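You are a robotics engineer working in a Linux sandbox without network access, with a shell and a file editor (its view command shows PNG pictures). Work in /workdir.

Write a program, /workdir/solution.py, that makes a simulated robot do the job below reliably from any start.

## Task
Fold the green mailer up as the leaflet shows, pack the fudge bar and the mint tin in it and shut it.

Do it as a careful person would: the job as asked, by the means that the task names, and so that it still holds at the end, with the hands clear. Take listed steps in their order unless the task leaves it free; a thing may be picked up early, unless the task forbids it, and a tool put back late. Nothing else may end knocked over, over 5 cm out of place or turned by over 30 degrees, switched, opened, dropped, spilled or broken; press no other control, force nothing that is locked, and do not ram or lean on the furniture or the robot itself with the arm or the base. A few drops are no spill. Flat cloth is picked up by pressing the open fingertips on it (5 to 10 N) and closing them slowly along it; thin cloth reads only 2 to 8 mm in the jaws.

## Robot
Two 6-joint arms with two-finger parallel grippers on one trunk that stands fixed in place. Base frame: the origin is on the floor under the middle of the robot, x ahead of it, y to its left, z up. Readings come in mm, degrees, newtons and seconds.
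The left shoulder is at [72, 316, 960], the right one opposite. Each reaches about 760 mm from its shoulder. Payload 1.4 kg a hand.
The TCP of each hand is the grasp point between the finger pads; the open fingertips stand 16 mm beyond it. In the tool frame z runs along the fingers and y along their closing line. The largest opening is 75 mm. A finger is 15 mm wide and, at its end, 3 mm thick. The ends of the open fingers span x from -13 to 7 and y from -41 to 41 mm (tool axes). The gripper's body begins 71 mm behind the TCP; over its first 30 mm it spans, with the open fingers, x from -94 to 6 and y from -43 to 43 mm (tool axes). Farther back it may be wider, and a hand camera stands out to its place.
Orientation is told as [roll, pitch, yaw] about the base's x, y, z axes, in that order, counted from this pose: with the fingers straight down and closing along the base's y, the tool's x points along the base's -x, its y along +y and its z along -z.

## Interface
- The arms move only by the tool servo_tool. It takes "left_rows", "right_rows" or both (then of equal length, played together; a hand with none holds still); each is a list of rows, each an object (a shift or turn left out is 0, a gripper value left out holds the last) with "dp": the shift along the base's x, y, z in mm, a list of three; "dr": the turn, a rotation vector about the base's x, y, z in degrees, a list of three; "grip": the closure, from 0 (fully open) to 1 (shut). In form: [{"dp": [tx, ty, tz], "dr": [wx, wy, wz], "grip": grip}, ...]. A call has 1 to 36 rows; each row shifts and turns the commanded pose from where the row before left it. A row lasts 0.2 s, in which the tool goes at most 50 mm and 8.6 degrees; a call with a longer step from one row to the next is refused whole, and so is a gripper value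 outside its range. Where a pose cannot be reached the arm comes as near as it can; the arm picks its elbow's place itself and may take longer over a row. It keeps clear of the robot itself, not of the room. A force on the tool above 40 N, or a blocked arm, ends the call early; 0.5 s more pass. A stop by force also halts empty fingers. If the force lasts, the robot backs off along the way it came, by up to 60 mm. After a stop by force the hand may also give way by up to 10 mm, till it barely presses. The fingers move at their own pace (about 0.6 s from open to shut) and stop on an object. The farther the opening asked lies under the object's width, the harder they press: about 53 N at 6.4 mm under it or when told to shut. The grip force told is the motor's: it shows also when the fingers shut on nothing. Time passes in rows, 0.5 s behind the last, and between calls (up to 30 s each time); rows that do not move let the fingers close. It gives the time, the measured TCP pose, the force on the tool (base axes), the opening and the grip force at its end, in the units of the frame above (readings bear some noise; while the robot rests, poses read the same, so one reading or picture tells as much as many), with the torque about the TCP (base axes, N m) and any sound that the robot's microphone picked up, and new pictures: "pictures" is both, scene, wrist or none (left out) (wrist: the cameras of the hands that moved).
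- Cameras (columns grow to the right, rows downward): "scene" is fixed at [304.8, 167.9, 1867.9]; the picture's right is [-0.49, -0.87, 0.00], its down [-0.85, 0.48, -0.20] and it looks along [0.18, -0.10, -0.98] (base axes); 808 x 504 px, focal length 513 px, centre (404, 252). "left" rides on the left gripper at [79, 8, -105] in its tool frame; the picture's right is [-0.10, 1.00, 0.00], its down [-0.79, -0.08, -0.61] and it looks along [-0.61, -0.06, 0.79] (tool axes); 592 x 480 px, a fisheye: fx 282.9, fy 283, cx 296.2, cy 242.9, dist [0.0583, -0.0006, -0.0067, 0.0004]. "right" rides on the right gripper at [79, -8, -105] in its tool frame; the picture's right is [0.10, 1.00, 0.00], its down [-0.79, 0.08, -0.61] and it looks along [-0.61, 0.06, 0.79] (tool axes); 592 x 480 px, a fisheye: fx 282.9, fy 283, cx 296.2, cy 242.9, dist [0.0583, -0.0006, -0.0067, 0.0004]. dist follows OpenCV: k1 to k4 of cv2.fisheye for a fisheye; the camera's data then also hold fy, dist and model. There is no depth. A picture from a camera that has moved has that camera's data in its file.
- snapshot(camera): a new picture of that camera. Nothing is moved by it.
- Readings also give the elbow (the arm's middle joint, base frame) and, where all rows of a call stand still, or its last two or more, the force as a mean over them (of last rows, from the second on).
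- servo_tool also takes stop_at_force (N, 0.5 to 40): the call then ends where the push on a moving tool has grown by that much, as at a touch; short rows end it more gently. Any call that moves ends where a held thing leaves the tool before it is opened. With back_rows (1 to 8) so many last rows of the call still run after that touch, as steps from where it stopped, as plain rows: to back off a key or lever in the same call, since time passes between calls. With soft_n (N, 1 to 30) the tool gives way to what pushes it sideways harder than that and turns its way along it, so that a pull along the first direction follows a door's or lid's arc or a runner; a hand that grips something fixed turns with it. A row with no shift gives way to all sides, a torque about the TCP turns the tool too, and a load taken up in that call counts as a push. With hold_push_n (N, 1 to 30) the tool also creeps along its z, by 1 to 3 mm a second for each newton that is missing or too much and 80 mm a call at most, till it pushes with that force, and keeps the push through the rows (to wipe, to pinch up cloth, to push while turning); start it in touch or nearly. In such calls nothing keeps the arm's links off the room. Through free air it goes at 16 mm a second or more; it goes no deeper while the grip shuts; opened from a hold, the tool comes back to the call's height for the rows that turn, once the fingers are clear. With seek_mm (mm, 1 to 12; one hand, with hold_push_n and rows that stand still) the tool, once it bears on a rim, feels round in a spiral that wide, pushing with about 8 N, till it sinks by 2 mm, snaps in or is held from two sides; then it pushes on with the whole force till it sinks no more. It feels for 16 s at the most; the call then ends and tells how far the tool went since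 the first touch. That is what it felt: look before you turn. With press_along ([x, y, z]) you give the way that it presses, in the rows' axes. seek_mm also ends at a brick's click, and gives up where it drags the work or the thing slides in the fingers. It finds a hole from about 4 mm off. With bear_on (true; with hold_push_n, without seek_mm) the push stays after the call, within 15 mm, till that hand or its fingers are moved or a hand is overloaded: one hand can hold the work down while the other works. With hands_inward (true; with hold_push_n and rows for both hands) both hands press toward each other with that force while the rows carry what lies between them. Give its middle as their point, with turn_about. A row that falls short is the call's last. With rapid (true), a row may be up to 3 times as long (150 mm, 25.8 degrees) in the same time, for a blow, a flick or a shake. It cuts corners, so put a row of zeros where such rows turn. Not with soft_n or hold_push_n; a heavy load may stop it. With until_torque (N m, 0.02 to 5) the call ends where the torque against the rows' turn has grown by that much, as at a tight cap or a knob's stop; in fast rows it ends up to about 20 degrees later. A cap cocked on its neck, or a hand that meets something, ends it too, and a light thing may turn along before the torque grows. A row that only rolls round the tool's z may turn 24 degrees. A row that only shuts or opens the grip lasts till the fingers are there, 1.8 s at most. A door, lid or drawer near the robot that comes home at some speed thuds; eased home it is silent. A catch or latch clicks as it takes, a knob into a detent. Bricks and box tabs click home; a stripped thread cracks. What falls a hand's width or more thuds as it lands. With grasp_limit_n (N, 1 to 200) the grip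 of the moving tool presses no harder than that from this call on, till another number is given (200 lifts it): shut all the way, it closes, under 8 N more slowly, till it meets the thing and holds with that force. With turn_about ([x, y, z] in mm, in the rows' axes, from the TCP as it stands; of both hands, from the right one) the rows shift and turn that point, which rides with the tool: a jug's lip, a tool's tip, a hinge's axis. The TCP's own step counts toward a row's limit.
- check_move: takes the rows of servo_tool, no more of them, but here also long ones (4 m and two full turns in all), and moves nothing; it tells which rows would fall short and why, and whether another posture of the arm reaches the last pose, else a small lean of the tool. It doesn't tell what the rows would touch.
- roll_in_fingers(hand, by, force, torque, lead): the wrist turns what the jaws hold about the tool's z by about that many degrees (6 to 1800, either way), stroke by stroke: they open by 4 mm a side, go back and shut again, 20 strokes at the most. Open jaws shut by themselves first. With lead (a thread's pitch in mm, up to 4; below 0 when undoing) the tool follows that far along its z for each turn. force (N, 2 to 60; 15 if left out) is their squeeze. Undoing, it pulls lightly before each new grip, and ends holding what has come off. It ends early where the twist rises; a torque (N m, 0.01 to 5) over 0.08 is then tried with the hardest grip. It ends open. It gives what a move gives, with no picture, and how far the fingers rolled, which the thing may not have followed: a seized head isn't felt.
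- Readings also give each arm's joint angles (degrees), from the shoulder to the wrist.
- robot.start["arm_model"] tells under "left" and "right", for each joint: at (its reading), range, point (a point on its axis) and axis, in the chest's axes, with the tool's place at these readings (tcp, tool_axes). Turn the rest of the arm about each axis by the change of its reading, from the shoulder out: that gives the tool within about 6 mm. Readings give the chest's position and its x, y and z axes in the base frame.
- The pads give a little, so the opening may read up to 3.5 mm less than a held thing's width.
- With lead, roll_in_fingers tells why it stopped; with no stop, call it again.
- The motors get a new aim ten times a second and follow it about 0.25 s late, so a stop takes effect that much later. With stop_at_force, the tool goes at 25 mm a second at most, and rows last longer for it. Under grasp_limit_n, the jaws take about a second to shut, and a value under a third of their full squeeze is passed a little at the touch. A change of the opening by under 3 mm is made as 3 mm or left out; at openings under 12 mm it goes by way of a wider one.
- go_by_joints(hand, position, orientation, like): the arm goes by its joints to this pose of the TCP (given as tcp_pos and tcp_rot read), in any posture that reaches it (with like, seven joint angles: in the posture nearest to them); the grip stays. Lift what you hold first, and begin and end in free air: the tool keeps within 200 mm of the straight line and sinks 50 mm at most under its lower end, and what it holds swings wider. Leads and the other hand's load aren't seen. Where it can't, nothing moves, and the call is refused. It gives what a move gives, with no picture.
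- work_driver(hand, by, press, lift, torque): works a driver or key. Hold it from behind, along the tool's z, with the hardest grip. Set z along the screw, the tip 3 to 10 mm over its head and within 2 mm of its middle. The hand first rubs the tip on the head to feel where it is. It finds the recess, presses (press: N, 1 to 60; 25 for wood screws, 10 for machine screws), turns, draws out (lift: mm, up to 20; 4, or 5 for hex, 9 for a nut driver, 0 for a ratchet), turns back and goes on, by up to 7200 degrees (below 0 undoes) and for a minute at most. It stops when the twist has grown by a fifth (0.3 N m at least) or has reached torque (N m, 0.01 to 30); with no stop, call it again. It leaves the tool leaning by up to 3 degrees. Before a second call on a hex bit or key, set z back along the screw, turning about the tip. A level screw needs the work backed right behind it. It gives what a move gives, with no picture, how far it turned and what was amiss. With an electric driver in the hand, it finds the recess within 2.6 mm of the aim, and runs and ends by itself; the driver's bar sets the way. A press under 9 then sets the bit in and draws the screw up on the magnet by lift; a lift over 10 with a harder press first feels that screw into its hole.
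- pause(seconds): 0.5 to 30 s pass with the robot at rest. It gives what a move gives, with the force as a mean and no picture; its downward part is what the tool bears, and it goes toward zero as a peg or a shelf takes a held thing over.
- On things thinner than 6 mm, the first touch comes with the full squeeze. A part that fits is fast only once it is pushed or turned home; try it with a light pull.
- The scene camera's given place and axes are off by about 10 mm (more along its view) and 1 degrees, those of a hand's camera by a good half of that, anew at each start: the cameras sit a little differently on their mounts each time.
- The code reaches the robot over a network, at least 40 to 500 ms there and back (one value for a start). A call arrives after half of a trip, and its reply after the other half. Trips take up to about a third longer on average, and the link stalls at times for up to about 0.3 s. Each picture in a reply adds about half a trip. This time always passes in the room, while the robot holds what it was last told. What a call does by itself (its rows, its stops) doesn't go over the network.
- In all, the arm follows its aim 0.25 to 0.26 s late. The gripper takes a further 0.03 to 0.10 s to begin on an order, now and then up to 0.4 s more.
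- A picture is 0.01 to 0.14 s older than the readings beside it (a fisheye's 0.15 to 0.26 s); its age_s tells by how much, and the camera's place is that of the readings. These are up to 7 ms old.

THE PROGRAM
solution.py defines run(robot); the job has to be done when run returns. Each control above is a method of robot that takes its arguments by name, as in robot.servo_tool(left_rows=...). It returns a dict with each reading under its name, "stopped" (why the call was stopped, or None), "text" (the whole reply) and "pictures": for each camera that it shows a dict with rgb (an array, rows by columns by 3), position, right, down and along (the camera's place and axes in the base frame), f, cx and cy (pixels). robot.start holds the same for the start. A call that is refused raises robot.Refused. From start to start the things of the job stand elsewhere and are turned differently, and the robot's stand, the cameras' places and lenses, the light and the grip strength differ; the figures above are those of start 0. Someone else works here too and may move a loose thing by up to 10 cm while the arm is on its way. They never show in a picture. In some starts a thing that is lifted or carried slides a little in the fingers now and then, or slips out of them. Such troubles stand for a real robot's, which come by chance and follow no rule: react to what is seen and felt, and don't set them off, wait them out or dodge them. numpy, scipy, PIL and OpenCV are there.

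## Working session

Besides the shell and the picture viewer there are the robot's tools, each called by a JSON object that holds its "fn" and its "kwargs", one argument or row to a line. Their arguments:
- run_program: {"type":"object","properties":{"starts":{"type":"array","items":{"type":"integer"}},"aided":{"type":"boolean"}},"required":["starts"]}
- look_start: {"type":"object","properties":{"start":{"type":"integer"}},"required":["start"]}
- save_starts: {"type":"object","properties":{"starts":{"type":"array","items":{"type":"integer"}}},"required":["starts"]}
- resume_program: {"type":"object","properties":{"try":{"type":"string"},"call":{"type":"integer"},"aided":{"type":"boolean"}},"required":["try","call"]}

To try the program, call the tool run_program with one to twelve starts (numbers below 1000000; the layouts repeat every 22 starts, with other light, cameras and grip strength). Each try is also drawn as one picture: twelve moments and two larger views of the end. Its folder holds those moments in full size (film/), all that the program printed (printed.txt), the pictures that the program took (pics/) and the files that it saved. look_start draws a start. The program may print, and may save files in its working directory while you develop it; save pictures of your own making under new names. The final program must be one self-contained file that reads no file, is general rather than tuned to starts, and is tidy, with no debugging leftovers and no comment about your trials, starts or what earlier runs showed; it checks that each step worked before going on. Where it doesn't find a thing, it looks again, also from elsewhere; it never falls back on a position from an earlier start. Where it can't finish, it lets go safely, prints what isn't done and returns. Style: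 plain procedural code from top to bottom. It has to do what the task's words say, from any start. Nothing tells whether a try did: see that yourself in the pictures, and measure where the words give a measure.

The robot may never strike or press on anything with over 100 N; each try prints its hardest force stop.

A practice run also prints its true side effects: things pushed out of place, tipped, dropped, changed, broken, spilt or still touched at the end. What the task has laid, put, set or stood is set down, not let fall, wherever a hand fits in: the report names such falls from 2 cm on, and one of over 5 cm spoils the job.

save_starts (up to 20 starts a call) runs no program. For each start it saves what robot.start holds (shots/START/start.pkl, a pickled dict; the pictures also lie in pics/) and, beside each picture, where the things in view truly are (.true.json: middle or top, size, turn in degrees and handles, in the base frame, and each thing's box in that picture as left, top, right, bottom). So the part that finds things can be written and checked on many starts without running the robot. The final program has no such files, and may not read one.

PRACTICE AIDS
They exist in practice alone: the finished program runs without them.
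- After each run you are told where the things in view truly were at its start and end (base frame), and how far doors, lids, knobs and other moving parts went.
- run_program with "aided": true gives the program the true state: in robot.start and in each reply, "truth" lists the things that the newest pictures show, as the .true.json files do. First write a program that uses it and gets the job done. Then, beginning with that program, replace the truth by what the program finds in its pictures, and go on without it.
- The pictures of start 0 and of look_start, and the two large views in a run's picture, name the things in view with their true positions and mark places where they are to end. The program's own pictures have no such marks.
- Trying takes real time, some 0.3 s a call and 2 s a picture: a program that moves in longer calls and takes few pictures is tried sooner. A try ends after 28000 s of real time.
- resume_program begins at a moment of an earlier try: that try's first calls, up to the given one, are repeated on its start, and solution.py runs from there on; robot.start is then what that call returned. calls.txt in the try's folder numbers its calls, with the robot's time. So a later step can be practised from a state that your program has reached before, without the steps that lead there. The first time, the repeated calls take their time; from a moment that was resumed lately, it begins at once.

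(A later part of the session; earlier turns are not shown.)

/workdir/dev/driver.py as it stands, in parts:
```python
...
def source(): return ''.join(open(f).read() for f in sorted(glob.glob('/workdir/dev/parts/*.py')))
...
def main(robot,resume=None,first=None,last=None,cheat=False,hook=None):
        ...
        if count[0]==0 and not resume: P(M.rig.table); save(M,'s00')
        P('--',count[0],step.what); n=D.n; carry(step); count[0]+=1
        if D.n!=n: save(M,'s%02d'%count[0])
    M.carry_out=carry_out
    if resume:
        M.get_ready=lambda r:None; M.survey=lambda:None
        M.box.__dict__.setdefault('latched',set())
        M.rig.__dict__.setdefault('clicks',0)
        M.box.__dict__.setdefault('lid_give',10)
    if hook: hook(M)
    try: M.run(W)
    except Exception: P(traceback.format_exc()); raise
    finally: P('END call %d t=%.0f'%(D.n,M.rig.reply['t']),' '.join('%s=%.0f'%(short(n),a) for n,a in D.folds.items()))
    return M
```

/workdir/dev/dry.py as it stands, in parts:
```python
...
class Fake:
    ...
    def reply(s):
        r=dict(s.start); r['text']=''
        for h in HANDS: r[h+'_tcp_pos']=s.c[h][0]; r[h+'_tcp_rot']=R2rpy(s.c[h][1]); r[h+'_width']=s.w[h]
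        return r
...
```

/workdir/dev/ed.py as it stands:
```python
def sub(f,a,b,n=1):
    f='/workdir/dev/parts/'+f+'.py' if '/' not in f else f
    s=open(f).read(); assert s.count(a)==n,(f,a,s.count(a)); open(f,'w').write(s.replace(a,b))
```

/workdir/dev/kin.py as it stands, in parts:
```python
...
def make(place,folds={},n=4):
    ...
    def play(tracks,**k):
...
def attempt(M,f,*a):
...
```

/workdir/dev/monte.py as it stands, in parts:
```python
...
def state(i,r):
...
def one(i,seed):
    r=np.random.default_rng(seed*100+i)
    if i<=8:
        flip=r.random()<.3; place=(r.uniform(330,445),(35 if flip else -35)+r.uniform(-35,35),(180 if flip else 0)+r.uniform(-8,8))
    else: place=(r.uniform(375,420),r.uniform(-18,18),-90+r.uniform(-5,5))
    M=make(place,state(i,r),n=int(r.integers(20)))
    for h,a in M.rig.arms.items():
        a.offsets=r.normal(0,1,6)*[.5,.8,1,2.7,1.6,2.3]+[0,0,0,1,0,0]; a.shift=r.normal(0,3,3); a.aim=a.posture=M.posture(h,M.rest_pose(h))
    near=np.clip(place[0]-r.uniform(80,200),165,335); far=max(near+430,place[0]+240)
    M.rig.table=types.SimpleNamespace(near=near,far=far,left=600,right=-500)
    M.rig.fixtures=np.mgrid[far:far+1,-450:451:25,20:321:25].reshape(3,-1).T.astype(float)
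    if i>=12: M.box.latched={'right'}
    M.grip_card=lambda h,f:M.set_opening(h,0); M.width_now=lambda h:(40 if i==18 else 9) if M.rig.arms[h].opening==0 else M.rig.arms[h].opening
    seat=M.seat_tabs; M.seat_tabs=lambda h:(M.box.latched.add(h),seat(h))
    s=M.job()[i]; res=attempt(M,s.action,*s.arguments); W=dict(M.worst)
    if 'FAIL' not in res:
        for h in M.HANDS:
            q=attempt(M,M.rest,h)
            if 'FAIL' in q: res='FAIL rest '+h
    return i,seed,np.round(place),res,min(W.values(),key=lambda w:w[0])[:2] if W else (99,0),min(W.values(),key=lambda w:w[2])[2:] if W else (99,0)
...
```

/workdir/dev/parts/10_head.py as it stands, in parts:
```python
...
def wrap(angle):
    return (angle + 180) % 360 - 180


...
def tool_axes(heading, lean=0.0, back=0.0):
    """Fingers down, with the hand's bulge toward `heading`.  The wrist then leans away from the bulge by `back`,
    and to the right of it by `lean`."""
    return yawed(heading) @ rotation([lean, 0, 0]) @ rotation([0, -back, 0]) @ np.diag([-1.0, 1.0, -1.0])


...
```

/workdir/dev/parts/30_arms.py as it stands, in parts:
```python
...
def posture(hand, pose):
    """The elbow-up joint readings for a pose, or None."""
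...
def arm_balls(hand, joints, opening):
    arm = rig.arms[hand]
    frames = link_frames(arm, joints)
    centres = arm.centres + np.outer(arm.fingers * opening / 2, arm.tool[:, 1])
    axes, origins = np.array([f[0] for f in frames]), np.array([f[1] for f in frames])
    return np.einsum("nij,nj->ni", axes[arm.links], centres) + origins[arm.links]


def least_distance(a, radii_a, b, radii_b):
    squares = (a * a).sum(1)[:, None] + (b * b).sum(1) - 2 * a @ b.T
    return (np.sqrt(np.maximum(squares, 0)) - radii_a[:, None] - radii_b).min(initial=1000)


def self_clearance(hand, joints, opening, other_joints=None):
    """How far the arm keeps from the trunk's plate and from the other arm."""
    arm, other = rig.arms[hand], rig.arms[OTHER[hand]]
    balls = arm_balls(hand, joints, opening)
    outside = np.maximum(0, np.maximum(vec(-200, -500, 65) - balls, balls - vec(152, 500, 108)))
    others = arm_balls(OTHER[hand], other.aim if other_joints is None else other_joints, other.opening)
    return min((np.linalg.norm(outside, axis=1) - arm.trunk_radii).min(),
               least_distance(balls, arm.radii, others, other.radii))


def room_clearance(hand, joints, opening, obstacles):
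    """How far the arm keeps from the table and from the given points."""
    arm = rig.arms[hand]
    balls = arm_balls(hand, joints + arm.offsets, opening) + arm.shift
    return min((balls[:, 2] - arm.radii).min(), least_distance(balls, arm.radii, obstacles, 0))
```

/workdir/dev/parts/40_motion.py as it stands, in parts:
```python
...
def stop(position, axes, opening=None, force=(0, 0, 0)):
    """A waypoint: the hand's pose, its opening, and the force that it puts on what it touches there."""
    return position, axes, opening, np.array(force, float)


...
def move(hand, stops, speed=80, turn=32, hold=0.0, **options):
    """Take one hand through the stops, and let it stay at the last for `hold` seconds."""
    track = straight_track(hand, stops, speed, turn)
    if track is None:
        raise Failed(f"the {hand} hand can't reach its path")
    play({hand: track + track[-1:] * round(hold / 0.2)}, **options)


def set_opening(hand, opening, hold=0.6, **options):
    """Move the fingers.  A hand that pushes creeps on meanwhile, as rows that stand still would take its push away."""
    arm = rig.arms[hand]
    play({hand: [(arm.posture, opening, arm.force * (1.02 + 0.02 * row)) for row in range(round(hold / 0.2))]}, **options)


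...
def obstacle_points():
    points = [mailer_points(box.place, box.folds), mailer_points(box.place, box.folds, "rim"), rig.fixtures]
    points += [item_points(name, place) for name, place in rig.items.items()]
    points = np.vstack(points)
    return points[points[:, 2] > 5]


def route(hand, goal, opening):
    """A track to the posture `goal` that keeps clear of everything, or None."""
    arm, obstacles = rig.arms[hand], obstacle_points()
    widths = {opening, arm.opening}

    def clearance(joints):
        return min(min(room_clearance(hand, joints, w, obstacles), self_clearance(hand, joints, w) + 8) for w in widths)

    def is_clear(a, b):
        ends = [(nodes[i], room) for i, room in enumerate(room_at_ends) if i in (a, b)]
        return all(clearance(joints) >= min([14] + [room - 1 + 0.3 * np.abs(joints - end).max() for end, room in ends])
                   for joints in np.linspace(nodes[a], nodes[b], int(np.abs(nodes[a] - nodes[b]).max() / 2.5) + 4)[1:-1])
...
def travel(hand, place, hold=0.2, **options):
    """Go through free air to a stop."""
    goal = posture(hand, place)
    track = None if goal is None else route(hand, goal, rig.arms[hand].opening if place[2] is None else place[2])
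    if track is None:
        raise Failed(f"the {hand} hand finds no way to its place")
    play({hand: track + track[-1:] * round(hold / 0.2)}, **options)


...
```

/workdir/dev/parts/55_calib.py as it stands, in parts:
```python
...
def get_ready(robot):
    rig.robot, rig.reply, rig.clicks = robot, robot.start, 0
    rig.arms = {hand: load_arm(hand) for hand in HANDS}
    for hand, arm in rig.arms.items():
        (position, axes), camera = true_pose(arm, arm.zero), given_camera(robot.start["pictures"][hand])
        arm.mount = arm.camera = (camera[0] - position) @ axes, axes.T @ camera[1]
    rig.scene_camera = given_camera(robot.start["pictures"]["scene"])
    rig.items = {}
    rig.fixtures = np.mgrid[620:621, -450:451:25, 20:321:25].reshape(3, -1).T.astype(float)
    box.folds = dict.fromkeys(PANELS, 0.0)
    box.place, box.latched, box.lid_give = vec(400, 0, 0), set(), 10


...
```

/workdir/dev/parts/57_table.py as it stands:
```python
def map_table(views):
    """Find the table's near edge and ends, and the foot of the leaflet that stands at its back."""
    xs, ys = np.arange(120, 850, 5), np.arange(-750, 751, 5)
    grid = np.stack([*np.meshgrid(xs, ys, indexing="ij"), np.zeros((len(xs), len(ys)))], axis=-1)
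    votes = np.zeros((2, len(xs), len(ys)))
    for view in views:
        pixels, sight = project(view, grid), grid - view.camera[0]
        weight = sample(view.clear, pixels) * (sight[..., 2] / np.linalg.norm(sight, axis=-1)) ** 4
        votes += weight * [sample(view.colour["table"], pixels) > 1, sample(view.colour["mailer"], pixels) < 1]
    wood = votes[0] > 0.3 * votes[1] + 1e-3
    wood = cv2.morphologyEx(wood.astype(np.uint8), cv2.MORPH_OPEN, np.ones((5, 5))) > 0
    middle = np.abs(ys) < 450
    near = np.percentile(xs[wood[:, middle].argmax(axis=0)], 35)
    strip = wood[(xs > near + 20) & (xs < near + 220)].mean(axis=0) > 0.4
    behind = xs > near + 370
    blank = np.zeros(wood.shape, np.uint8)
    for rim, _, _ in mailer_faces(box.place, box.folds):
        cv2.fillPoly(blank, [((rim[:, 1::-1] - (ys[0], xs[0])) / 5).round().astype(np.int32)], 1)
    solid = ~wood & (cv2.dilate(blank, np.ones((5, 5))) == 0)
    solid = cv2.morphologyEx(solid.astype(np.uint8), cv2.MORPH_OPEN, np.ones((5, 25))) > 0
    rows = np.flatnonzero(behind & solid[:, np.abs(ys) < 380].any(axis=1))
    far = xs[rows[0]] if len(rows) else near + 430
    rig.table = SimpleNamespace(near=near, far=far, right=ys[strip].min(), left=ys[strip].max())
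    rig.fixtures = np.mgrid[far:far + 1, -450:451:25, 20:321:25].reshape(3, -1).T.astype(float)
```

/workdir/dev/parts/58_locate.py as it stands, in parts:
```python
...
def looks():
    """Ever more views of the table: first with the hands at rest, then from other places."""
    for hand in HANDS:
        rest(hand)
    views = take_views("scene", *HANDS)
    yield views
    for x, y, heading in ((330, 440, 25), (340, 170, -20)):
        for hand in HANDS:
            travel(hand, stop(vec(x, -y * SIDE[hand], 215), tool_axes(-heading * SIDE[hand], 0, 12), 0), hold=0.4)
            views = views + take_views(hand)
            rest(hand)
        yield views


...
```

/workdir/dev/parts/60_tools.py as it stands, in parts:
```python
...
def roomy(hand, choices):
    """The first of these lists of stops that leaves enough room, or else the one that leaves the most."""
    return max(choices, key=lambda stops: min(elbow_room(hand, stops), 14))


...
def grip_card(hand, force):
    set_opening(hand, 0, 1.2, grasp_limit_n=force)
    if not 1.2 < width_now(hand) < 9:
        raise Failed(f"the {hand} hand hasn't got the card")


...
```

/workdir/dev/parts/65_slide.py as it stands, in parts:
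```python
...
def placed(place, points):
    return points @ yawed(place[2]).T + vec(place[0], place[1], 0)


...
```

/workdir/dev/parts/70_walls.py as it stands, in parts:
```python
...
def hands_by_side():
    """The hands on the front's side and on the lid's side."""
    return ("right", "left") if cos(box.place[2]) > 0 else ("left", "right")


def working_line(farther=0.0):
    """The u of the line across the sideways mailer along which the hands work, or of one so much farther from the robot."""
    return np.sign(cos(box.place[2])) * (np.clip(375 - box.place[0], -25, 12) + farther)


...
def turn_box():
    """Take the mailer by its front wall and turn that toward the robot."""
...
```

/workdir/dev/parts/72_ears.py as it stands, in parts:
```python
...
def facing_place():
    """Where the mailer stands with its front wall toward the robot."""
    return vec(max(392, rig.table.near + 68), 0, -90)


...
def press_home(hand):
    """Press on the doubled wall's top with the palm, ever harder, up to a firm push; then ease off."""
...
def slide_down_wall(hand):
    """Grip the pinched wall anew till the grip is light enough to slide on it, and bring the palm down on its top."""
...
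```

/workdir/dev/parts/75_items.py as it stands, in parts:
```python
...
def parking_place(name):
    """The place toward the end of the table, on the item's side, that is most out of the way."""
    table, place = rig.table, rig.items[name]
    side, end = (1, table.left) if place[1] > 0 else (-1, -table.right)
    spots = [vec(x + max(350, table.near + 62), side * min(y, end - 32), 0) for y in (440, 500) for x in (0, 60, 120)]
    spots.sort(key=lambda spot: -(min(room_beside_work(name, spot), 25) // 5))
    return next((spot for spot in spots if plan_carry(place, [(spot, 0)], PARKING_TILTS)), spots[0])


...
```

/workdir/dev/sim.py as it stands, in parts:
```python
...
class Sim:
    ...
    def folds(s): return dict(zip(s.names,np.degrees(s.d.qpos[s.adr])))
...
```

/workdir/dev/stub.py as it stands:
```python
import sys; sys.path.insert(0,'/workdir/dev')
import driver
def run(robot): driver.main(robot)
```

```bash
cd /workdir && python3 - <<'EOF'
import sys; sys.path.insert(0,'dev')
from ed import sub
sub('30_arms','''keeps from the trunk's plate and from the other arm."""''','''keeps from the trunk's plate, from the other arm and from the wall on the left."""''')
sub('30_arms','''               least_distance(balls, arm.radii, others, other.radii))''','''               least_distance(balls, arm.radii, others, other.radii), rig.wall - (balls[:, 1] + arm.radii).max())''')
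sub('55_calib','    rig.items = {}\n','    rig.items, rig.wall = {}, np.inf\n')
sub('57_table','''    rig.fixtures = np.mgrid[far''','''    rig.wall = rig.table.left + 10
    rig.fixtures = np.mgrid[far''')
sub('57_table',"near edge and ends, and the foot","near edge and ends, the wall beside it, and the foot")
sub('75_items','(1, table.left) if','(1, table.left - 48) if')
sub('58_locate','((330, 440, 25), (340, 170, -20))','((330, min(440, rig.wall - 140), 25), (340, 170, -20))')
sub('/workdir/dev/driver.py',"        M.box.__dict__.setdefault('lid_give',10)\n","        M.box.__dict__.setdefault('lid_give',10); M.rig.__dict__.setdefault('wall',M.rig.table.left+10)\n")
EOF
sed -n '/^-- 12/,/^-- 13/p' runs/080_start35/log.txt | tail -19 | cut -c1-150; sed -n '/^def slide_down_wall/,$p' dev/parts/72_ears.py
```

```text
279 slide_down_wall:1391 l @-89,11,19 e1,-1,-1 F1,0,2 w13.7/0 
280 slide_down_wall:1392 l @-89,11,19 e1,-1,-1 F0,-0,1 w8.7/30 
281 slide_down_wall:1391 l @-89,11,19 e1,-1,-1 F-1,-3,1 w13.7/0 
282 slide_down_wall:1392 l @-89,11,20 e1,-1,-0 F-0,-1,3 w8.7/29 
283 slide_down_wall:1391 l @-89,11,19 e1,-1,-1 F2,-0,0 w13.7/0 li=101 
284 slide_down_wall:1392 l @-88,11,19 e2,-1,-1 F0,-1,1 w8.7/29 lt=79 
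285 slide_down_wall:1391 l @-89,10,19 e1,-2,-1 F-1,0,-0 w13.7/0 
286 slide_down_wall:1392 l @-88,12,20 e2,-0,0 F-0,-0,1 w9.1/19  heard: click, click
287 slide_down_wall:1391 l @-87,11,20 e3,-1,0 F-1,-1,-2 w14.1/0 
288 slide_down_wall:1392 l @-88,12,20 e2,-0,-0 F-1,0,-0 w8.7/25 box400,3,-90/z1,t0 
289 seat_tabs:1418 l @-91,-15,93 e-1,-0,-2 F1,2,-3 w36.1/0 
290 fold_side_wall:1441 l @-329,-103,191 e1,-1,1 F-0,3,2 w0.0/9 box400,3,-90 
291 release_front_wall:1307 r @6,-57,33 e1,-1,3 F2,-3,0 w2.7/24 box400,5,-90/z1,t0 
292 release_front_wall:1308 r @5,-57,33 e0,-1,3 F2,-2,0 w35.3/0 box400,5,-90 
293 release_front_wall:1309 r @6,-58,93 e1,-2,-2 F0,-1,-3 w35.3/0 
294 looks:906 r @330,-103,189 e0,-1,-1 F1,2,0 w0.0/0 
297 LOCATE n=3 cpu1 393,-3,-91 err 1.7,-3.3,0.0 F=90/90 B=90/89 L=1/0 lo=86/90  share 0.96 
== s13 call 297 t=596
-- 13 packing the fudge bar
def slide_down_wall(hand):
    """Grip the pinched wall anew till the grip is light enough to slide on it, and bring the palm down on its top."""
    for _ in range(10):
        set_opening(hand, 14, 0.2)
        set_opening(hand, 0, 1.2, grasp_limit_n=9)
        if width_now(hand) < 9.6 and rig.reply[hand + "_finger_force"] < 19:
            move(hand, [astride(hand, 90, 8, down=4, v=24)], 30)
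            if rig.reply[hand + "_finger_force"] < 22:
                return True
            move(hand, [astride(hand, 90, 20)], 60)
    return False


def seat_tabs(hand):
    """Press the doubled wall down through the pinching fingers till its tabs click into their slots."""
    clicks = rig.clicks
    for _ in range(4):
        try:
            pinch_wall(hand)
            if slide_down_wall(hand):
                press_home(hand)
                set_opening(hand, 16)
                press_home(hand)
        finally:
            if rig.clicks > clicks:
                box.latched.add(hand)
                box.folds.update(front=90, back=90)
        if hand in box.latched:
            break
        move(hand, [astride(hand, 90, 20)], 60)
    move(hand, [astride(hand, 90, 12, 26, v=22), astride(hand, 90, 30, 36), astride(hand, 90, 95, v=-15)], 100)


def fold_ears(hand):
    grip_front_wall(OTHER[hand])
    for end in ("back", "front"):
        if box.folds[f"{hand} {end} ear"] < 70:
            fold_ear(hand, end)
    rest(hand)
    release_front_wall(OTHER[hand])


def is_latched(hand):
    return hand in box.latched and box.folds[hand + " outer"] > 70


def fold_side_wall(hand):
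    grip_front_wall(OTHER[hand])
    if not box.latched:
        stand_back_wall(hand)
    roll_side_wall(hand)
    box.folds.update({f"{hand} {part}": 90 for part in ("outer", "top", "inner", "front ear", "back ear")})
    seat_tabs(hand)
    rest(hand)
    release_front_wall(OTHER[hand])
```

```bash
cd /workdir && sed -n '/^def astride(/,/^def slide_down_wall/p' dev/parts/72_ears.py; sed -n '/^-- 12/,/^-- 13/p' runs/080_start35/log.txt | grep -B6 -A3 -m1 slide_down | cut -c1-130;  for d in runs/068* runs/080*; do echo -n "${d:5}: "; grep -E "slide_down_wall|press_home|^-- 12" $d/log.txt | awk '/^--/{printf "|| "} /slide_down/&&!/w1[2-9]/{split($7,a,"/"); printf "%s%s ", a[2], (/click/?"c":"")} /press_home/&&/click/{printf "Pc "}'; echo; done
```

```text
def astride(hand, u, height, opening=None, down=0.0, v=12):
    """The stop at which a hand has its side's doubled wall between the fingers."""
    return stop(on_box(SIDE[hand] * u, v, height), box_axes(hand, 0, 42), opening, (0, 0, -down))


def roll_side_wall(hand):
    """Raise the outer wall, and roll the inner wall over the ears and down into the mailer."""
    s, holder = SIDE[hand], OTHER[hand]

    def crank(outer, roll, radius, v, lean, back, force, opening=0):
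        folds = {hand + " outer": outer, hand + " top": roll / 2, hand + " inner": roll / 2}
        position, axes, _, push = bearing(hand + " inner", (s * (163 + radius), v), folds, box_axes(hand, lean, back), force, 3)
        return stop(position - s * axes[:, 1] * opening / 2, axes, opening, push)

    low = box_axes(hand, 50, 0)
    travel(hand, stop(on_box(s * (SIDE_EDGE + 20), -25, 35), low, 0))
    move(holder, [on_front_wall(holder, 90), on_front_wall(holder, 90, 24)], 60)
    move(hand, [stop(on_box(s * (SIDE_EDGE + 14), -25, 5), low), stop(on_box(s * (SIDE_EDGE - 9), -25, 5), low)])
    move(holder, [on_front_wall(holder), on_front_wall(holder, down=12)], 60)
    work(hand, [crank(a, 0, 44, v, 50, back, 2) for a, v, back in ((15, -15, 0), (35, -8, 8), (55, 0, 18), (75, 6, 28), (92, 10, 36))], 130)
    work(hand, [crank(92, roll, 40, 12, lean, 42, 5, opening) for roll, lean, opening in ((25, 35, 0), (45, 18, 0), (65, 5, 30), (80, 0, 66))], 80)
    work(hand, [astride(hand, 85, 62, 66, 6), astride(hand, 85, 42, 58, 8), astride(hand, 85, 24, 46, 4)], 60, hold=0.4)
    work(hand, [astride(hand, 87, 20, 32, 2), astride(hand, 90, 20, 16)], 20)


def press_home(hand):
    """Press on the doubled wall's top with the palm, ever harder, up to a firm push; then ease off."""
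    for down in range(12, 37, 4):
        move(hand, [astride(hand, 90, 8, down=down, v=24)], 40, hold=0.2)
        if rig.reply[hand + "_wrist_force"][2] > 26:
            break
    move(hand, [astride(hand, 90, pose_now(hand)[0][2], down=6, v=24)])


def pinch_wall(hand):
    """Pinch the doubled wall till its tabs stand over their slots."""
    set_opening(hand, 0, 1.0, grasp_limit_n=38)
    if width_now(hand) < 7:
        raise Failed(f"the {hand} wall isn't between the fingers")
    if width_now(hand) > 9.5:
        move(hand, [astride(hand, 90, 34)], 20, hold=0.4)
        move(hand, [astride(hand, 90, 20)], 40)


def slide_down_wall(hand):
263 roll_side_wall:1362 r @9,-60,29 e4,-3,-1 F4,-2,16 w2.7/24 box398,3,-90 F=90 lo=4 lt=2 li=2 
264 roll_side_wall:1363 l @-92,9,116 e2,-1,1 F-1,3,-2 w0.0/20 r @9,-59,28 e4,-3,-1 F5,-2,14 w2.7/24 box399,2,-90/z1,t0 lo=86 lt=7 
265 roll_side_wall:1364 l @-77,6,73 e4,-6,-7 F0,0,2 w65.7/0 r @9,-58,29 e4,-2,-1 F4,0,14 w2.7/24 box399,2,-90 lo=84 lt=82 li=12 
266 roll_side_wall:1365 l @-81,8,19 e4,-4,-5 F1,-0,3 w46.4/0 r @9,-58,29 e4,-1,-0 F2,-2,14 w2.7/24 lfe=89 lo=89 lt=91 li=61 
267 roll_side_wall:1366 l @-82,9,19 e8,-3,-1 F3,1,1 w25.1/10 r @9,-58,29 e4,-1,-0 F3,-0,12 w2.7/24 lt=93 li=70 
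268 pinch_wall:1380 l @-88,10,19 e2,-2,-1 F-1,-1,3 w8.7/31 box400,2,-91 lt=69 li=111 
269 slide_down_wall:1391 l @-86,11,20 e4,-1,0 F0,-0,-0 w13.7/1 box400,2,-91/z1,t0 li=105 
270 slide_down_wall:1392 l @-88,12,20 e2,-0,0 F-1,-2,1 w10.3/4 box400,2,-91 li=110 
271 slide_down_wall:1391 l @-88,11,20 e2,-1,-0 F-0,-0,-0 w14.4/0 box400,2,-91/z1,t0 
272 slide_down_wall:1392 l @-88,11,20 e2,-1,-0 F-1,-1,-0 w8.7/22 lt=72 
068_start22: 12 12 Pc || 28 28 11 9c 
068_start23: 11 12 Pc || 18 19 Pc 
068_start27: 25 23 21 12 13 Pc || 33 32 32 19 19 Pc 
068_start28: 33 20 27 30c 19 19 || 34 32 33 32 32 13 11c 
068_start29: 13 11 Pc || 13 11 Pc 
068_start31: 33 32 32 20 12 12 Pc || 34 32 20 29 32 30 31 19 20c 
068_start34: 25 12 10c || 20 25 10 8c 
068_start38: 26 26 26 29 30 29 29 29 12 12c || 26 31 32 33 31 20 28 30 31 33 31 32 19 27 12 11c 
080_start25: 11 9 Pc || 12 9 Pc 
080_start26: 30 30 26 13 10c || 26 29 12 10c 
080_start30: 22 11 31 31 11 11 Pc || 28 29 28 28 28 27 28 28 11 9c 
080_start32: 24 21 21 21 24 13 37 37 12 10 Pc || 24 24 12 12 Pc 
080_start33: 13 11 Pc || 34 22 30 20 27 20 27 30 31 32 34 32 19 19 Pc 
080_start35: 13 35 35 18 19 Pc || 4 22 29 30 30 30 29 29 19c 25 
```

```bash
cd /workdir && python3 - <<'EOF'
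import sys; sys.path.insert(0,'dev')
from ed import sub
sub('72_ears','''            if slide_down_wall(hand):
                press_home(hand)
                set_opening(hand, 16)
''','''            is_down = slide_down_wall(hand)
            if is_down:
                press_home(hand)
            if is_down or rig.clicks > clicks:
                set_opening(hand, 16)
''')
EOF
cat dev/dryjob.py
```

```text
"""kinematic dry run of the whole job on saved starts, with every step taken as successful"""
import sys; sys.path.insert(0,'/workdir/dev')
import json,numpy as np,types,time,traceback
from kin import make,attempt
def dry(n,first=0,last=None,verbose=False):
    T=json.load(open(f'/workdir/shots/{n}/pics/000_scene.true.json'))['things']
    for c in('left','right'): T+=json.load(open(f'/workdir/shots/{n}/pics/000_{c}.true.json'))['things']
    T={t['name']:np.array([*t['centre'][:2],t['yaw']],float) for t in T if 'yaw' in t and 'centre' in t}
    M=make(T['green mailer'],n=n); st=M.rig.robot.start
    M.map_table([M.make_view(c,st['pictures'][c]) for c in('scene','left','right')])
    M.rig.items={k:T[k] for k in M.ITEMS}
    M.take_views=lambda *a:[]; M.fit_item=lambda name,views:M.rig.items[name]; M.grip_card=lambda h,f:M.set_opening(h,0)
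    M.width_now=lambda h:48 if M.rig.arms[h].opening==0 else M.rig.arms[h].opening
    seat=M.seat_tabs; M.seat_tabs=lambda h:(M.box.latched.add(h),seat(h))
    out=['%d near%d far%d %d..%d'%(n,M.rig.table.near,M.rig.table.far,M.rig.table.right,M.rig.table.left)]
    for i,s in list(enumerate(M.job()))[first:last]:
        for k in range(s.tries):
            if s.is_done(): break
            t=time.time(); r=attempt(M,s.action,*s.arguments)
            if 'FAIL' in r or verbose: out.append('[%d %s %s]'%(i,s.action.__name__,r))
            else: out.append('%d:j%.0f/g%.0f'%(i,min(w[0] for w in M.worst.values()),min(w[2] for w in M.worst.values())))
            if s.action==M.put_aside and 'FAIL' not in r: out.append('->%s'%M.rig.items[s.arguments[0]].round().astype(int).tolist())
            if 'FAIL' in r: return ' '.join(out)
            for h in M.HANDS:
                r=attempt(M,M.rest,h)
                if 'FAIL' in r: out.append('[%d rest %s]'%(i,h)); return ' '.join(out)
        else:
            if not s.is_done(): out.append('[%d never done]'%i); break
    return ' '.join(out)
if __name__=='__main__':
    from multiprocessing import Pool
    a=sys.argv[1].split(':'); first,last=int(a[0] or 0),(int(a[1]) if a[1] else None)
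    with Pool(2) as p:
        for r in p.starmap(dry,[(int(n),first,last) for n in sys.argv[2:]]): print(r)
```

```bash
cd /workdir && OMP_NUM_THREADS=1 timeout 570 python3 dev/dryjob.py ':' 44 45 46 47 48 49 50 51 52 53 54 55 56 57 58 59 60 61 62 63 77 82 | python3 -c "
import sys,re
for l in sys.stdin:
    w=re.findall(r'(\d+):j(-?\d+)/g(-?\d+)',l); print(' '.join(l.split()[:4]),*re.findall(r'->\[.*?\]|\[\d+ [a-z].*?\]',l),'low:',*['%s:j%s/g%s'%x for x in w if int(x[1])<4 or int(x[2])<6],'last',w[-1][0] if w else None)"
```

```text
44 near340 far815 -470..635 ->[402, -438, 0] low: last 18
45 near180 far685 -495..555 ->[350, 440, 0] ->[350, -440, 0] low: last 18
46 near275 far750 -490..630 ->[350, 440, 0] ->[350, -440, 0] low: last 18
47 near180 far635 -445..680 ->[350, 440, 0] ->[350, -413, 0] low: last 18
48 near220 far695 -535..575 ->[350, 440, 0] ->[350, -440, 0] low: last 18
49 near180 far655 -510..595 ->[350, 440, 0] ->[350, -440, 0] low: last 18
50 near226 far740 -515..540 ->[350, 440, 0] ->[350, -440, 0] low: last 18
51 near320 far695 -590..525 ->[382, 440, 0] ->[382, -440, 0] low: last 18
52 near230 far755 -580..545 ->[350, 440, 0] ->[350, -440, 0] low: last 18
53 near235 far740 -440..700 ->[350, -408, 0] low: last 18
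54 near230 far725 -490..610 ->[350, 440, 0] ->[350, -440, 0] low: last 18
55 near230 far680 -635..480 ->[350, 400, 0] low: last 18
56 near270 far750 -410..700 ->[350, -378, 0] low: last 18
57 near275 far775 -530..585 ->[350, -440, 0] low: last 18
58 near175 far665 -580..505 ->[350, 425, 0] ->[350, -440, 0] low: last 18
59 near240 far690 -565..550 ->[350, 440, 0] low: last 18
60 near280 far720 -625..485 ->[350, 405, 0] low: last 18
61 near280 far750 -470..625 ->[350, -438, 0] low: last 18
62 near235 far735 -445..700 ->[350, -413, 0] low: last 18
63 near215 far675 -595..505 ->[350, 425, 0] ->[350, -440, 0] low: last 18
77 near220 far720 -605..470 ->[350, 390, 0] low: 6:j20/g2 last 18
82 near300 far745 -590..490 ->[362, 410, 0] low: last 18
```

```bash
cd /workdir && cat dev/parts/65_slide.py dev/parts/70_walls.py
```

```text
# ---------------------------------------------------------------- laying the blank out

MIDDLE = vec(0, 55, 0)
PRESS_POINTS = [(s * u, v) for s in (-1, 1) for u, v in
                ((190, 0), (125, 0), (110, -88), (110, 88), (55, -88), (45, 250), (95, 185), (40, 175), (0, 0))]


def placed(place, points):
    return points @ yawed(place[2]).T + vec(place[0], place[1], 0)


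def way_between(start, goal, steps):
    """Places on the way from start to goal at which the mailer keeps off the leaflet."""
    rim = mailer_points((0, 0, 0), box.folds, "rim")
    places = []
    for share in np.linspace(0, 1, steps + 1):
        yaw = start[2] + share * wrap(goal[2] - start[2])
        middle = (1 - share) * placed(start, MIDDLE) + share * placed(goal, MIDDLE)
        place = vec(*(middle - yawed(yaw) @ MIDDLE)[:2], yaw)
        place[0] -= max(0, placed(place, rim)[:, 0].max() - rig.table.far + 20) * min(1, 5 * share)
        places.append(place)
    return places


def plan_stroke(way, force):
    """Two fingertips' stops that press on the flat blank, as far apart as can be, and take it along the way."""
    options, obstacles = {hand: [] for hand in HANDS}, obstacle_points()
    for u, v in PRESS_POINTS:
        path = np.array([placed(place, vec(u, v, CARD)) for place in way])
        for hand in HANDS if path[:, 0].min() > rig.table.near + 15 else ():
            arm, axes = rig.arms[hand], tool_axes(0, SIDE[hand] * 20)
            stops = hold_stops(path[0], axes, force)
            stops += [stop(stops[1][0] + b - path[0], axes, 0, 0.6 * force * unit(b - a + 1e-6) - vec(0, 0, force))
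                      for a, b in zip(path, path[1:])]
            stops.append(stop(stops[-1][0] + vec(0, 0, 25), axes, 0))
            postures = [posture(hand, place) for place in stops]
            if all(joints is not None for joints in postures):
                aims = [leaning_in(arm, joints, place[3]) for joints, place in zip(postures, stops)]
                if min(min(2 * joint_margin(arm, aim), self_clearance(hand, aim, 0),
                           least_distance(arm_balls(hand, aim, 0), arm.radii + 12, obstacles, 0)) for aim in aims) > 8:
                    options[hand].append((path[0], stops, aims))
    pairs = [(left, right) for left in options["left"] for right in options["right"] if left[0][1] > right[0][1] + 60]
    for left, right in sorted(pairs, key=lambda pair: -np.linalg.norm(pair[0][0] - pair[1][0])):
        if all(self_clearance("left", a, 0, b) > 14 for a, b in zip(left[2], right[2])):
            return {"left": left[1], "right": right[1]}
    return None


def move_both(stops, speed=80, turn=32, hold=0.0):
    tracks = {hand: straight_track(hand, stops[hand], speed, turn) for hand in stops}
    if None in tracks.values():
        raise Failed("a hand can't reach its path")
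    count = max(len(track) for track in tracks.values())
    play({hand: [track[max(0, (i + 1) * len(track) // count - 1)] for i in range(count)]
          + track[-1:] * round(hold / 0.2) for hand, track in tracks.items()})


def is_at(goal, distance, turn):
    return (abs(wrap(goal[2] - box.place[2])) < turn
            and np.linalg.norm(placed(goal, MIDDLE) - placed(box.place, MIDDLE)) < distance)


def sideways_place():
    """Where the blank lies with its lid toward one hand and its front wall toward the other."""
    x = max(min(400, rig.table.far - SIDE_EDGE - 25), rig.table.near + 95)
    return vec(x, 35, 180) if cos(box.place[2]) < -0.5 else vec(x, -35, 0)


def slide_blank():
    """Slide and turn the flat blank by one stroke toward its sideways place, under two fingertips."""
    goal = sideways_place()
    turn, distance = abs(wrap(goal[2] - box.place[2])), np.linalg.norm(placed(goal, MIDDLE) - placed(box.place, MIDDLE))
    beyond = box.place + 1.2 * vec(*(goal - box.place)[:2], wrap(goal[2] - box.place[2]))
    way = way_between(box.place, beyond, int(turn / 3.5 + distance / 12) + 2)
    for count in (14, 10, 7, 4):
        stops = plan_stroke(way[:count + 1], 6)
        if stops:
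            break
    else:
        raise Failed("the hands can't reach the blank")
    for hand in sorted(HANDS, key=lambda hand: -self_clearance(hand, posture(hand, stops[hand][0]), 0)):
        travel(hand, stops[hand][0], hold=0)
    move_both({hand: stops[hand][1:3] for hand in HANDS}, 60)
    move_both({hand: stops[hand][3:-1] for hand in HANDS}, 90)
    move_both({hand: [stop(*pose_now(hand)), stops[hand][-1]] for hand in HANDS}, 150)
    box.place = way[:count + 1][-2]


# ---------------------------------------------------------------- the front and back walls

def hands_by_side():
    """The hands on the front's side and on the lid's side."""
    return ("right", "left") if cos(box.place[2]) > 0 else ("left", "right")


def working_line(farther=0.0):
    """The u of the line across the sideways mailer along which the hands work, or of one so much farther from the robot."""
    return np.sign(cos(box.place[2])) * (np.clip(375 - box.place[0], -25, 12) + farther)


def across(hand, u, v, toward, back=0.0):
    """Stops in the plane across the crease at v; `toward` is 1 for the lid's side and -1 for the front's."""
    return flap_frame(on_box(u, v, 0), box.place[2] + 90 * toward, SIDE[hand], back)


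def holding(hand, u, v, lean, back=0.0, force=18):
    """Stops that press on the flat card with the wrist leaning to the hand's own side."""
    return hold_stops(on_box(u, v, CARD), tool_axes(wrap(4 * box.place[2]) / 4, SIDE[hand] * lean, back), force)


def rock_floor_up():
    """Hold the back wall down and lift the front edge, so that the back crease keeps the blank off the table."""
    (front, back), u = hands_by_side(), working_line()
    hold_down(back, holding(back, u, 105, 25, force=20))
    lift_edge(front, lift_stops(across(front, u, FLOOR_V, -1), FRONT_EDGE + FLOOR_V, 30))


def start_front_wall():
    rock_floor_up()
    (front, back), u = hands_by_side(), working_line()
    at = across(front, u, -FLOOR_V, -1)
    move(front, [at(WALL + 20, 30, 50, 0), at(WALL + 14, 5, 50, 0), at(WALL - 15, 4, 50, 0)], 100)
    let_up(back)
    stops = holding(back, u, 12, 20)
    move(back, stops[:1])
    move(back, stops[1:], 50)
    work(front, [pushing(at, a, 47, 6) for a in (25, 50)], 100, hold=0.6)
    work(front, [at(80, 25, 50, 0), at(80, 70, 50, 0)], 100)
    let_up(back, 50)
    box.folds.update(floor=3, front=24, back=6)


def fold_back_wall():
    (front, back), u = hands_by_side(), working_line()
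    at, length = across(back, u, FLOOR_V, 1), TUCK_EDGE - FLOOR_V
    travel(back, at(length + 20, 40, 50, 0))
    hold = holding(front, u, -35, 51, force=22)
    hold_down(front, hold)
    box.folds["floor"] = 0
    move(back, [at(length + 14, 5, 50, 0), at(length - 16, 5, 50, 0)])
    work(back, [pushing(at, a, 212, 1.5) for a in (15, 30, 45, 60, 75, 90)], 180, hold=1.2)
    work(back, [pushing(at, a, 212, 0, tilt) for a, tilt in ((70, 50), (50, 52), (32, 60))] + [at(150, 45, 68, 0)], 200)
    work(back, [pushing(at, 45, 52, 0, 68)], 120)
    swing(back, [pushing(at, a, 53, 7, 78 - a / 5) for a in (60, 78, 96, 112, 126, 139)])
    forward = on_box(0, -1, 0) - on_box(0, 0, 0)
    bear_down(back, 4 * forward - vec(0, 0, 13))
    aside = stop(hold[1][0] + vec(0, 0, 8) - 175 * hold[1][1][:, 2], hold[1][1])
    move(front, [hold[1], aside], 150)
    for wait in (0.4, 0.4, 7):
        bear_down(back, 5 * forward - vec(0, 0, 21), wait)
    move(back, [pushing(at, 140, 48, 0, 48, 6), pushing(at, 130, 48, 0, 50, 2)], 60)
    move(front, [stop(hold[1][0] + vec(0, 0, 10), hold[1][1]), hold[2]], 120)
    work(back, [pushing(at, a, 48, 0, 60) for a in (115, 98, 80)] + [at(70, 60, 50, 0)], 100)
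    at = across(back, u, FLOOR_V, 1, 45)
    work(back, [at(70, 255, 10, 0), at(-65, 255, 5, 0), at(-65, 208, 5, 0)], 200, 40)
    work(back, [at(30, 208, 5, 0)], 100, hold=0.4)
    work(back, [at(-55, 190, 5, 0)], 100)
    let_up(front, 50)
    box.folds["back"] = 80


def fold_front_wall():
    front, back = hands_by_side()
    at = across(front, working_line(45), -FLOOR_V, -1)
    travel(front, at(WALL + 25, 55, 58, 0))
    hold_down(back, roomy(back, [holding(back, working_line(-2), 12, 3, tilt) for tilt in (26, 22, 18)]))
    move(front, [at(WALL + 14, 4, 58, 0), at(WALL - 15, 4, 58, 0)], 100)
    swing(front, [pushing(at, a, 49, 7, 56 + a / 16) for a in (25, 45, 63, 81, 98, 113, 127)])
    work(front, [pushing(at, 141, 49, 10, 64, 2)], 60, hold=5)
    work(front, [pushing(at, a, 47, 0, 58) for a in (120, 95, 70)] + [at(75, 60, 50, 0)], 100)
    let_up(back, 80)
    box.folds["front"] = 80


def turn_box():
    """Take the mailer by its front wall and turn that toward the robot."""
    hand, u = hands_by_side()[1], working_line(-15)
    angle, goal = box.folds["front"] + 6, facing_place()

    def grasp(place, height, above=0.0):
        axes = tool_axes(place[2] + 90 + 90 * SIDE[hand], SIDE[hand] * (angle - 90), 24)
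        return stop(placed(place, vec(u, -FLOOR_V - 38 * cos(angle), 38 * sin(angle) + height)) - above * axes[:, 2], axes)

    travel(hand, stop(*grasp(box.place, 0, 42)[:2], 50))
    move(hand, [grasp(box.place, 0)], 100)
    grip_card(hand, 15)
    way = [box.place + share * vec(*(goal - box.place)[:2], wrap(goal[2] - box.place[2])) for share in np.linspace(0, 1, 9)]
    move(hand, [grasp(place, 3) for place in way] + [grasp(goal, 0)], 100, 40)
    set_opening(hand, 50)
    move(hand, [grasp(goal, 0, 45)], 100)
    box.place = goal
```

```bash
cd /workdir && cat > /tmp/ext.py <<'EOF'
import sys; sys.path.insert(0,'/workdir/dev')
import numpy as np,types
from kin import make,attempt
from monte import state
r=np.random.default_rng(0)
for x in (375,400):
  for y in (-35,-60,-85):
    out=[]
    for i in (5,6,7,8):
        M=make((x,y,0),state(i,r),n=11); M.rig.table=types.SimpleNamespace(near=230,far=690,left=490,right=-640); ext=[0]; sc=M.self_clearance; play=M.play
        def p(tracks,**k):
            for j,o,f in tracks.get('left',[]): ext.append((M.arm_balls('left',j,o)[:,1]+M.rig.arms['left'].radii).max())
            return play(tracks,**k)
        M.play=p; s=M.job()[i]; res=attempt(M,s.action,*s.arguments)
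        out.append('%d: ext%.0f %s'%(i,max(ext),res if 'FAIL' in res else 'j%.0f/g%.0f'%(min(w[0] for w in M.worst.values()),min(w[2] for w in M.worst.values()))))
    print(x,y,*out)
for i in (9,12,16,17):
        M=make((400,0,-90),state(i,r),n=11); M.rig.table=types.SimpleNamespace(near=230,far=690,left=490,right=-640); ext=[0]; play=M.play
        def p(tracks,**k):
            for j,o,f in tracks.get('left',[]): ext.append((M.arm_balls('left',j,o)[:,1]+M.rig.arms['left'].radii).max())
            return play(tracks,**k)
        M.grip_card=lambda h,f:M.set_opening(h,0)
        M.play=p; s=M.job()[i]; res=attempt(M,s.action,*s.arguments); print(i,round(max(ext)))
EOF
python3 /tmp/ext.py; for d in runs/080_start33 runs/068_start38 runs/063_start{11,16}; do sed -n '/^-- 5/,/^-- 6/p' $d/log.txt | grep LOCATE | cut -c1-50; done
```

```text
375 -35 5: ext371 j18/g68 6: ext477 j20/g61 7: ext371 j21/g21 8: ext366 FAIL[1265, 1017]
375 -60 5: ext372 j21/g75 6: ext449 j20/g61 7: ext371 j12/g20 8: ext370 FAIL[1265, 1017]
375 -85 5: ext373 j24/g81 6: ext422 j20/g61 7: ext374 j21/g18 8: ext373 FAIL[1265, 1017]
400 -35 5: ext371 j18/g68 6: ext477 j20/g61 7: ext0 FAIL[1245, 1005] 8: ext371 FAIL[1265, 1017]
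400 -60 5: ext372 j21/g75 6: ext449 j20/g61 7: ext364 j20/g20 8: ext372 FAIL[1265, 1017]
400 -85 5: ext373 j24/g81 6: ext422 j20/g61 7: ext366 j20/g18 8: ext373 FAIL[1265, 1017]
9 388
12 447
16 401
17 381
117 LOCATE n=3 cpu1 388,-38,-4 err 0.4,-0.0,-0.1 F
87 LOCATE n=3 cpu1 402,-37,2 err -1.8,-0.3,-0.7 F=
117 LOCATE n=3 cpu1 385,-43,-4 err -0.0,-0.6,-0.1 
87 LOCATE n=3 cpu1 398,-37,1 err -5.0,-0.2,-0.8 F=
```

```bash
cd /workdir && python3 - <<'EOF'
import sys; sys.path.insert(0,'dev')
from ed import sub
sub('65_slide','else vec(x, -35, 0)','else vec(x, np.clip(rig.wall - 550, -55, -35), 0)')
sub('/workdir/dev/monte.py','(35 if flip else -35)+r.uniform(-35,35)','(35 if flip else -45)+r.uniform(-35,35)')
sub('/workdir/dev/monte.py',"    seat=M.seat_tabs;","    M.rig.reply.update(left_finger_force=10,right_finger_force=10)\n    seat=M.seat_tabs;")
EOF
OMP_NUM_THREADS=1 timeout 570 python3 dev/monte.py 100 5 6 7 8 9 10 11 12
```

```text
step 5 fails 0 / 100
   joint 4l4[437, 20, 182] 8l4[438, 20, 184] 9l4[430, 32, 180] 10r4[439, -19, 5]
   guard 35@1194[384, -12, -7] 42@1194[439, -22, -6] 42@1193[340, -34, 7] 43@1193[348, -64, 7] 47@1193[347, 44, 173] 47@1194[342, -28, -8] n<2: 0
step 6 fails 0 / 100
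   joint 10r4[441, 43, 186] 10r4[420, 4, 187] 12r4[432, 44, 188] 13l4[412, -42, -8]
   guard 29@1219[332, -57, 6] 36@1227[348, 21, 177] 38@1219[354, 6, 173] 38@1227[437, 41, 178] 39@1219[339, -48, 4] 40@1231[341, -75, -7] n<2: 0
step 7 fails 1 / 100 (59, [339.0, -31.0, -0.0], 'FAIL[1245, 1005]')
   joint 4l4[347, -78, 3] 5l4[350, -45, 6] 5l4[335, -76, 5] 10l4[385, -65, 3]
   guard -1@1247[382, -74, 1] 2@1247[385, -45, 4] 4@1247[363, 67, 185] 5@1247[422, -75, 7] 7@1247[347, -78, 3] 7@1247[360, -78, -3] n<2: 1
step 8 fails 4 / 100 (41, [426.0, 63.0, 173.0], 'FAIL[1263, 465]') (48, [436.0, -70.0, 0.0], 'FAIL[1263, 465]') (51, [408.0, 57.0, 177.0], 'FAIL[1263, 465]') (93, [372.0, -76.0, 8.0], 'FAIL[1263, 465]')
   joint 3l4[436, -54, 6] 5l4[336, -13, 5] 8r4[404, 4, 181] 8l4[345, -63, 6]
   guard 4@1263[345, -63, 6] 7@1263[408, -79, -7] 8@1264[410, -79, -2] 9@1263[394, 68, 185] 15@1263[374, -67, -3] 16@1264[331, -23, 0] n<2: 0
step 9 fails 0 / 100
   joint 15l4[380, 3, -91] 16l4[394, 12, -95] 16l4[390, 12, -91] 17l4[391, -13, -90]
   guard 8@1330[388, 3, -88] 11@1330[394, 10, -90] 11@1332[418, 2, -85] 13@1330[380, 3, -91] 13@1330[390, -2, -87] 14@1330[390, 12, -91] n<2: 0
```

```bash
cd /workdir && python3 - <<'EOF'
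import sys; sys.path.insert(0,'dev')
import driver,monte,numpy as np,kin
L=driver.source().split('\n'); print(L[1244],L[1262],sep='\n')
keep={}
att=monte.attempt
def a(M,f,*x):
    keep['M']=M; tr=M.travel
    def t(h,p,**k): keep['p']=(h,p); return tr(h,p,**k)
    M.travel=t; return att(M,f,*x)
monte.attempt=a
for i,s in ((7,59),(8,41),(8,48),(8,51),(8,93)):
    r=monte.one(i,s); M=keep['M']; h,p=keep['p']; j=M.posture(h,p)
    print(r[2],r[3],h,j,M.rig.arms[h].offsets,{k:round(v) for k,v in M.box.folds.items() if v},None if j is None else (M.room_clearance(h,j,0,M.obstacle_points()),M.self_clearance(h,j,0)))
print(M.rig.arms[h].limits.T)
EOF
```

```text
    hold_down(back, roomy(back, [holding(back, working_line(-2), 12, 3, tilt) for tilt in (26, 22, 18)]))
    travel(hand, stop(*grasp(box.place, 0, 42)[:2], 50))
[339. -31.  -0.] FAIL[1245, 1005] left [ 48.9  35.1 102.1  24.8 103.5  43.5] [ 0.8  0.7  0.4 -0.   1.2  4.3] {'front': 17, 'back': 85, 'lid': 4} (np.float64(-6.029359987506565), np.float64(47.38538313728361))
[426.  63. 173.] FAIL[1263, 8] right None [ 0.1 -0.9 -0.3 -1.7  0.  -2.4] {'front': 75, 'back': 81, 'lid': 3} None
[436. -70.   0.] FAIL[1263, 8] left None [-0.1 -0.8  0.1  1.   3.2 -1.3] {'front': 77, 'back': 80, 'lid': 2} None
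[408.  57. 177.] FAIL[1263, 8] right None [ 0.5  0.9 -0.1 -1.   0.6  0.4] {'front': 74, 'back': 81, 'lid': -2} None
[372. -76.   8.] FAIL[1263, 8] left None [-0.7  0.5  0.6  1.4 -0.6 -0.7] {'front': 80, 'back': 76, 'lid': 3} None
[[-148.  -88.    2.  -88.    2. -118.]
 [ 173.  118.  175.   88.  178.  118.]]
```

```bash
cd /workdir && python3 - <<'EOF'
import sys; sys.path.insert(0,'dev')
import driver,monte,numpy as np,kin
M=kin.make((400,0,0)); globals().update(M.__dict__)
for place in ((400,-35,0),(400,-60,0),(436,-80,0),(372,-80,8),(340,-80,8)):
  M.box.place=vec(*place); hand,u='left',working_line(-15); out=[]
  for lean,back,above in ((-8,24,42),(0,24,42),(8,24,42),(-8,32,42),(0,32,42),(0,18,42)):
    axes=tool_axes(place[2]+90+90*SIDE[hand],SIDE[hand]*lean,back)
    p=stop(placed(M.box.place,vec(u,-FLOOR_V-38*cos(82),38*sin(82)))-above*axes[:,2],axes); j=posture(hand,p)
    out.append('None' if j is None else '%s g%.0f'%(np.round(j[2:5]).astype(int).tolist(),self_clearance(hand,j,50)))
  print(place,*out)
EOF
```

```text
(400, -35, 0) [57, 62, 115] g43 [74, 46, 110] g51 [88, 33, 105] g49 [68, 52, 122] g24 [83, 38, 118] g24 [66, 54, 105] g71
(400, -60, 0) [40, 70, 115] g17 [64, 52, 111] g50 [80, 37, 106] g49 [56, 58, 122] g17 [74, 43, 118] g24 [55, 59, 105] g52
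(436, -80, 0) None [42, 61, 110] g33 [64, 43, 105] g67 [26, 71, 121] g-1 [58, 49, 117] g32 None
(372, -80, 8) None [43, 65, 112] g22 [67, 46, 109] g54 None [54, 57, 120] g15 [29, 74, 106] g27
(340, -80, 8) None [51, 62, 113] g22 [72, 44, 110] g38 [25, 80, 123] g-15 [59, 56, 121] g14 [43, 68, 107] g27
```

```bash
cd /workdir && python3 - <<'EOF'
import sys; sys.path.insert(0,'dev')
from ed import sub
s=open('dev/parts/70_walls.py').read(); a=s.index('def turn_box():')
s=s[:a]+'''def turn_box():
    """Take the mailer by its front wall and turn that toward the robot."""
    hand, u, goal = hands_by_side()[1], working_line(-15), facing_place()
    way = [box.place + share * vec(*(goal - box.place)[:2], wrap(goal[2] - box.place[2])) for share in np.linspace(0, 1, 9)]

    def grasp(angle, place, height=0.0, above=0.0, opening=None):
        axes = tool_axes(place[2] + 90 + 90 * SIDE[hand], SIDE[hand] * (angle - 90), 24)
        point = placed(place, vec(u, -FLOOR_V - 38 * cos(angle), 38 * sin(angle) + height))
        return stop(point - above * axes[:, 2], axes, opening)

    stops = roomy(hand, [[grasp(angle, box.place, 0, 42, 50), grasp(angle, box.place), *(grasp(angle, place, 3) for place in way),
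                          grasp(angle, goal), grasp(angle, goal, 0, 45)] for angle in (86, 90, 95)])
    travel(hand, stops[0])
    move(hand, stops[1:2], 100)
    grip_card(hand, 15)
    move(hand, stops[2:-1], 100, 40)
    set_opening(hand, 50)
    move(hand, stops[-1:], 100)
    box.place = goal


'''
open('dev/parts/70_walls.py','w').write(s)
sub('40_motion','''def route(hand, goal, opening):
    """A track to the posture `goal` that keeps clear of everything, or None."""''','''def route(hand, goal, opening, slack=0):
    """A track to the posture `goal` that keeps clear of everything, or None.  `slack` lets it pass that much closer."""''')
sub('40_motion','''        return min(min(room_clearance(hand, joints, w, obstacles), self_clearance(hand, joints, w) + 8) for w in widths)

    def is_clear(a, b):
        ends = [(nodes[i], room) for i, room in enumerate(room_at_ends) if i in (a, b)]
        return all(clearance(joints) >= min(''','''        return min(min(room_clearance(hand, joints, w, obstacles), self_clearance(hand, joints, w) + 8) for w in widths)

    def is_clear(a, b):
        ends = [(nodes[i], room) for i, room in enumerate(room_at_ends) if i in (a, b)]
        return all(clearance(joints) + slack >= min(''')
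sub('40_motion','''    goal = posture(hand, place)
    track = None if goal is None else route(hand, goal, rig.arms[hand].opening if place[2] is None else place[2])
''','''    goal, opening = posture(hand, place), rig.arms[hand].opening if place[2] is None else place[2]
    track = None if goal is None else route(hand, goal, opening) or route(hand, goal, opening, 8)
''')
EOF
OMP_NUM_THREADS=1 timeout 570 python3 dev/monte.py 100 7 8; cp dev/stub.py solution.py
```

```text
step 7 fails 0 / 100
   joint 4l4[347, -78, 3] 5l4[350, -45, 6] 5l4[335, -76, 5] 10l4[385, -65, 3]
   guard -1@1247[382, -74, 1] 2@1247[385, -45, 4] 4@1247[363, 67, 185] 5@1247[422, -75, 7] 7@1247[347, -78, 3] 7@1247[360, -78, -3] n<2: 1
step 8 fails 0 / 100
   joint 7l4[336, -13, 5] 9r4[426, 63, 173] 9l4[427, -24, -6] 10r4[348, 28, 183]
   guard 17@1269[331, -23, 0] 17@1266[408, -79, -7] 18@1269[336, -13, 5] 19@1267[410, -79, -2] 19@1267[335, 39, 181] 19@1266[436, -70, 0] n<2: 0
```

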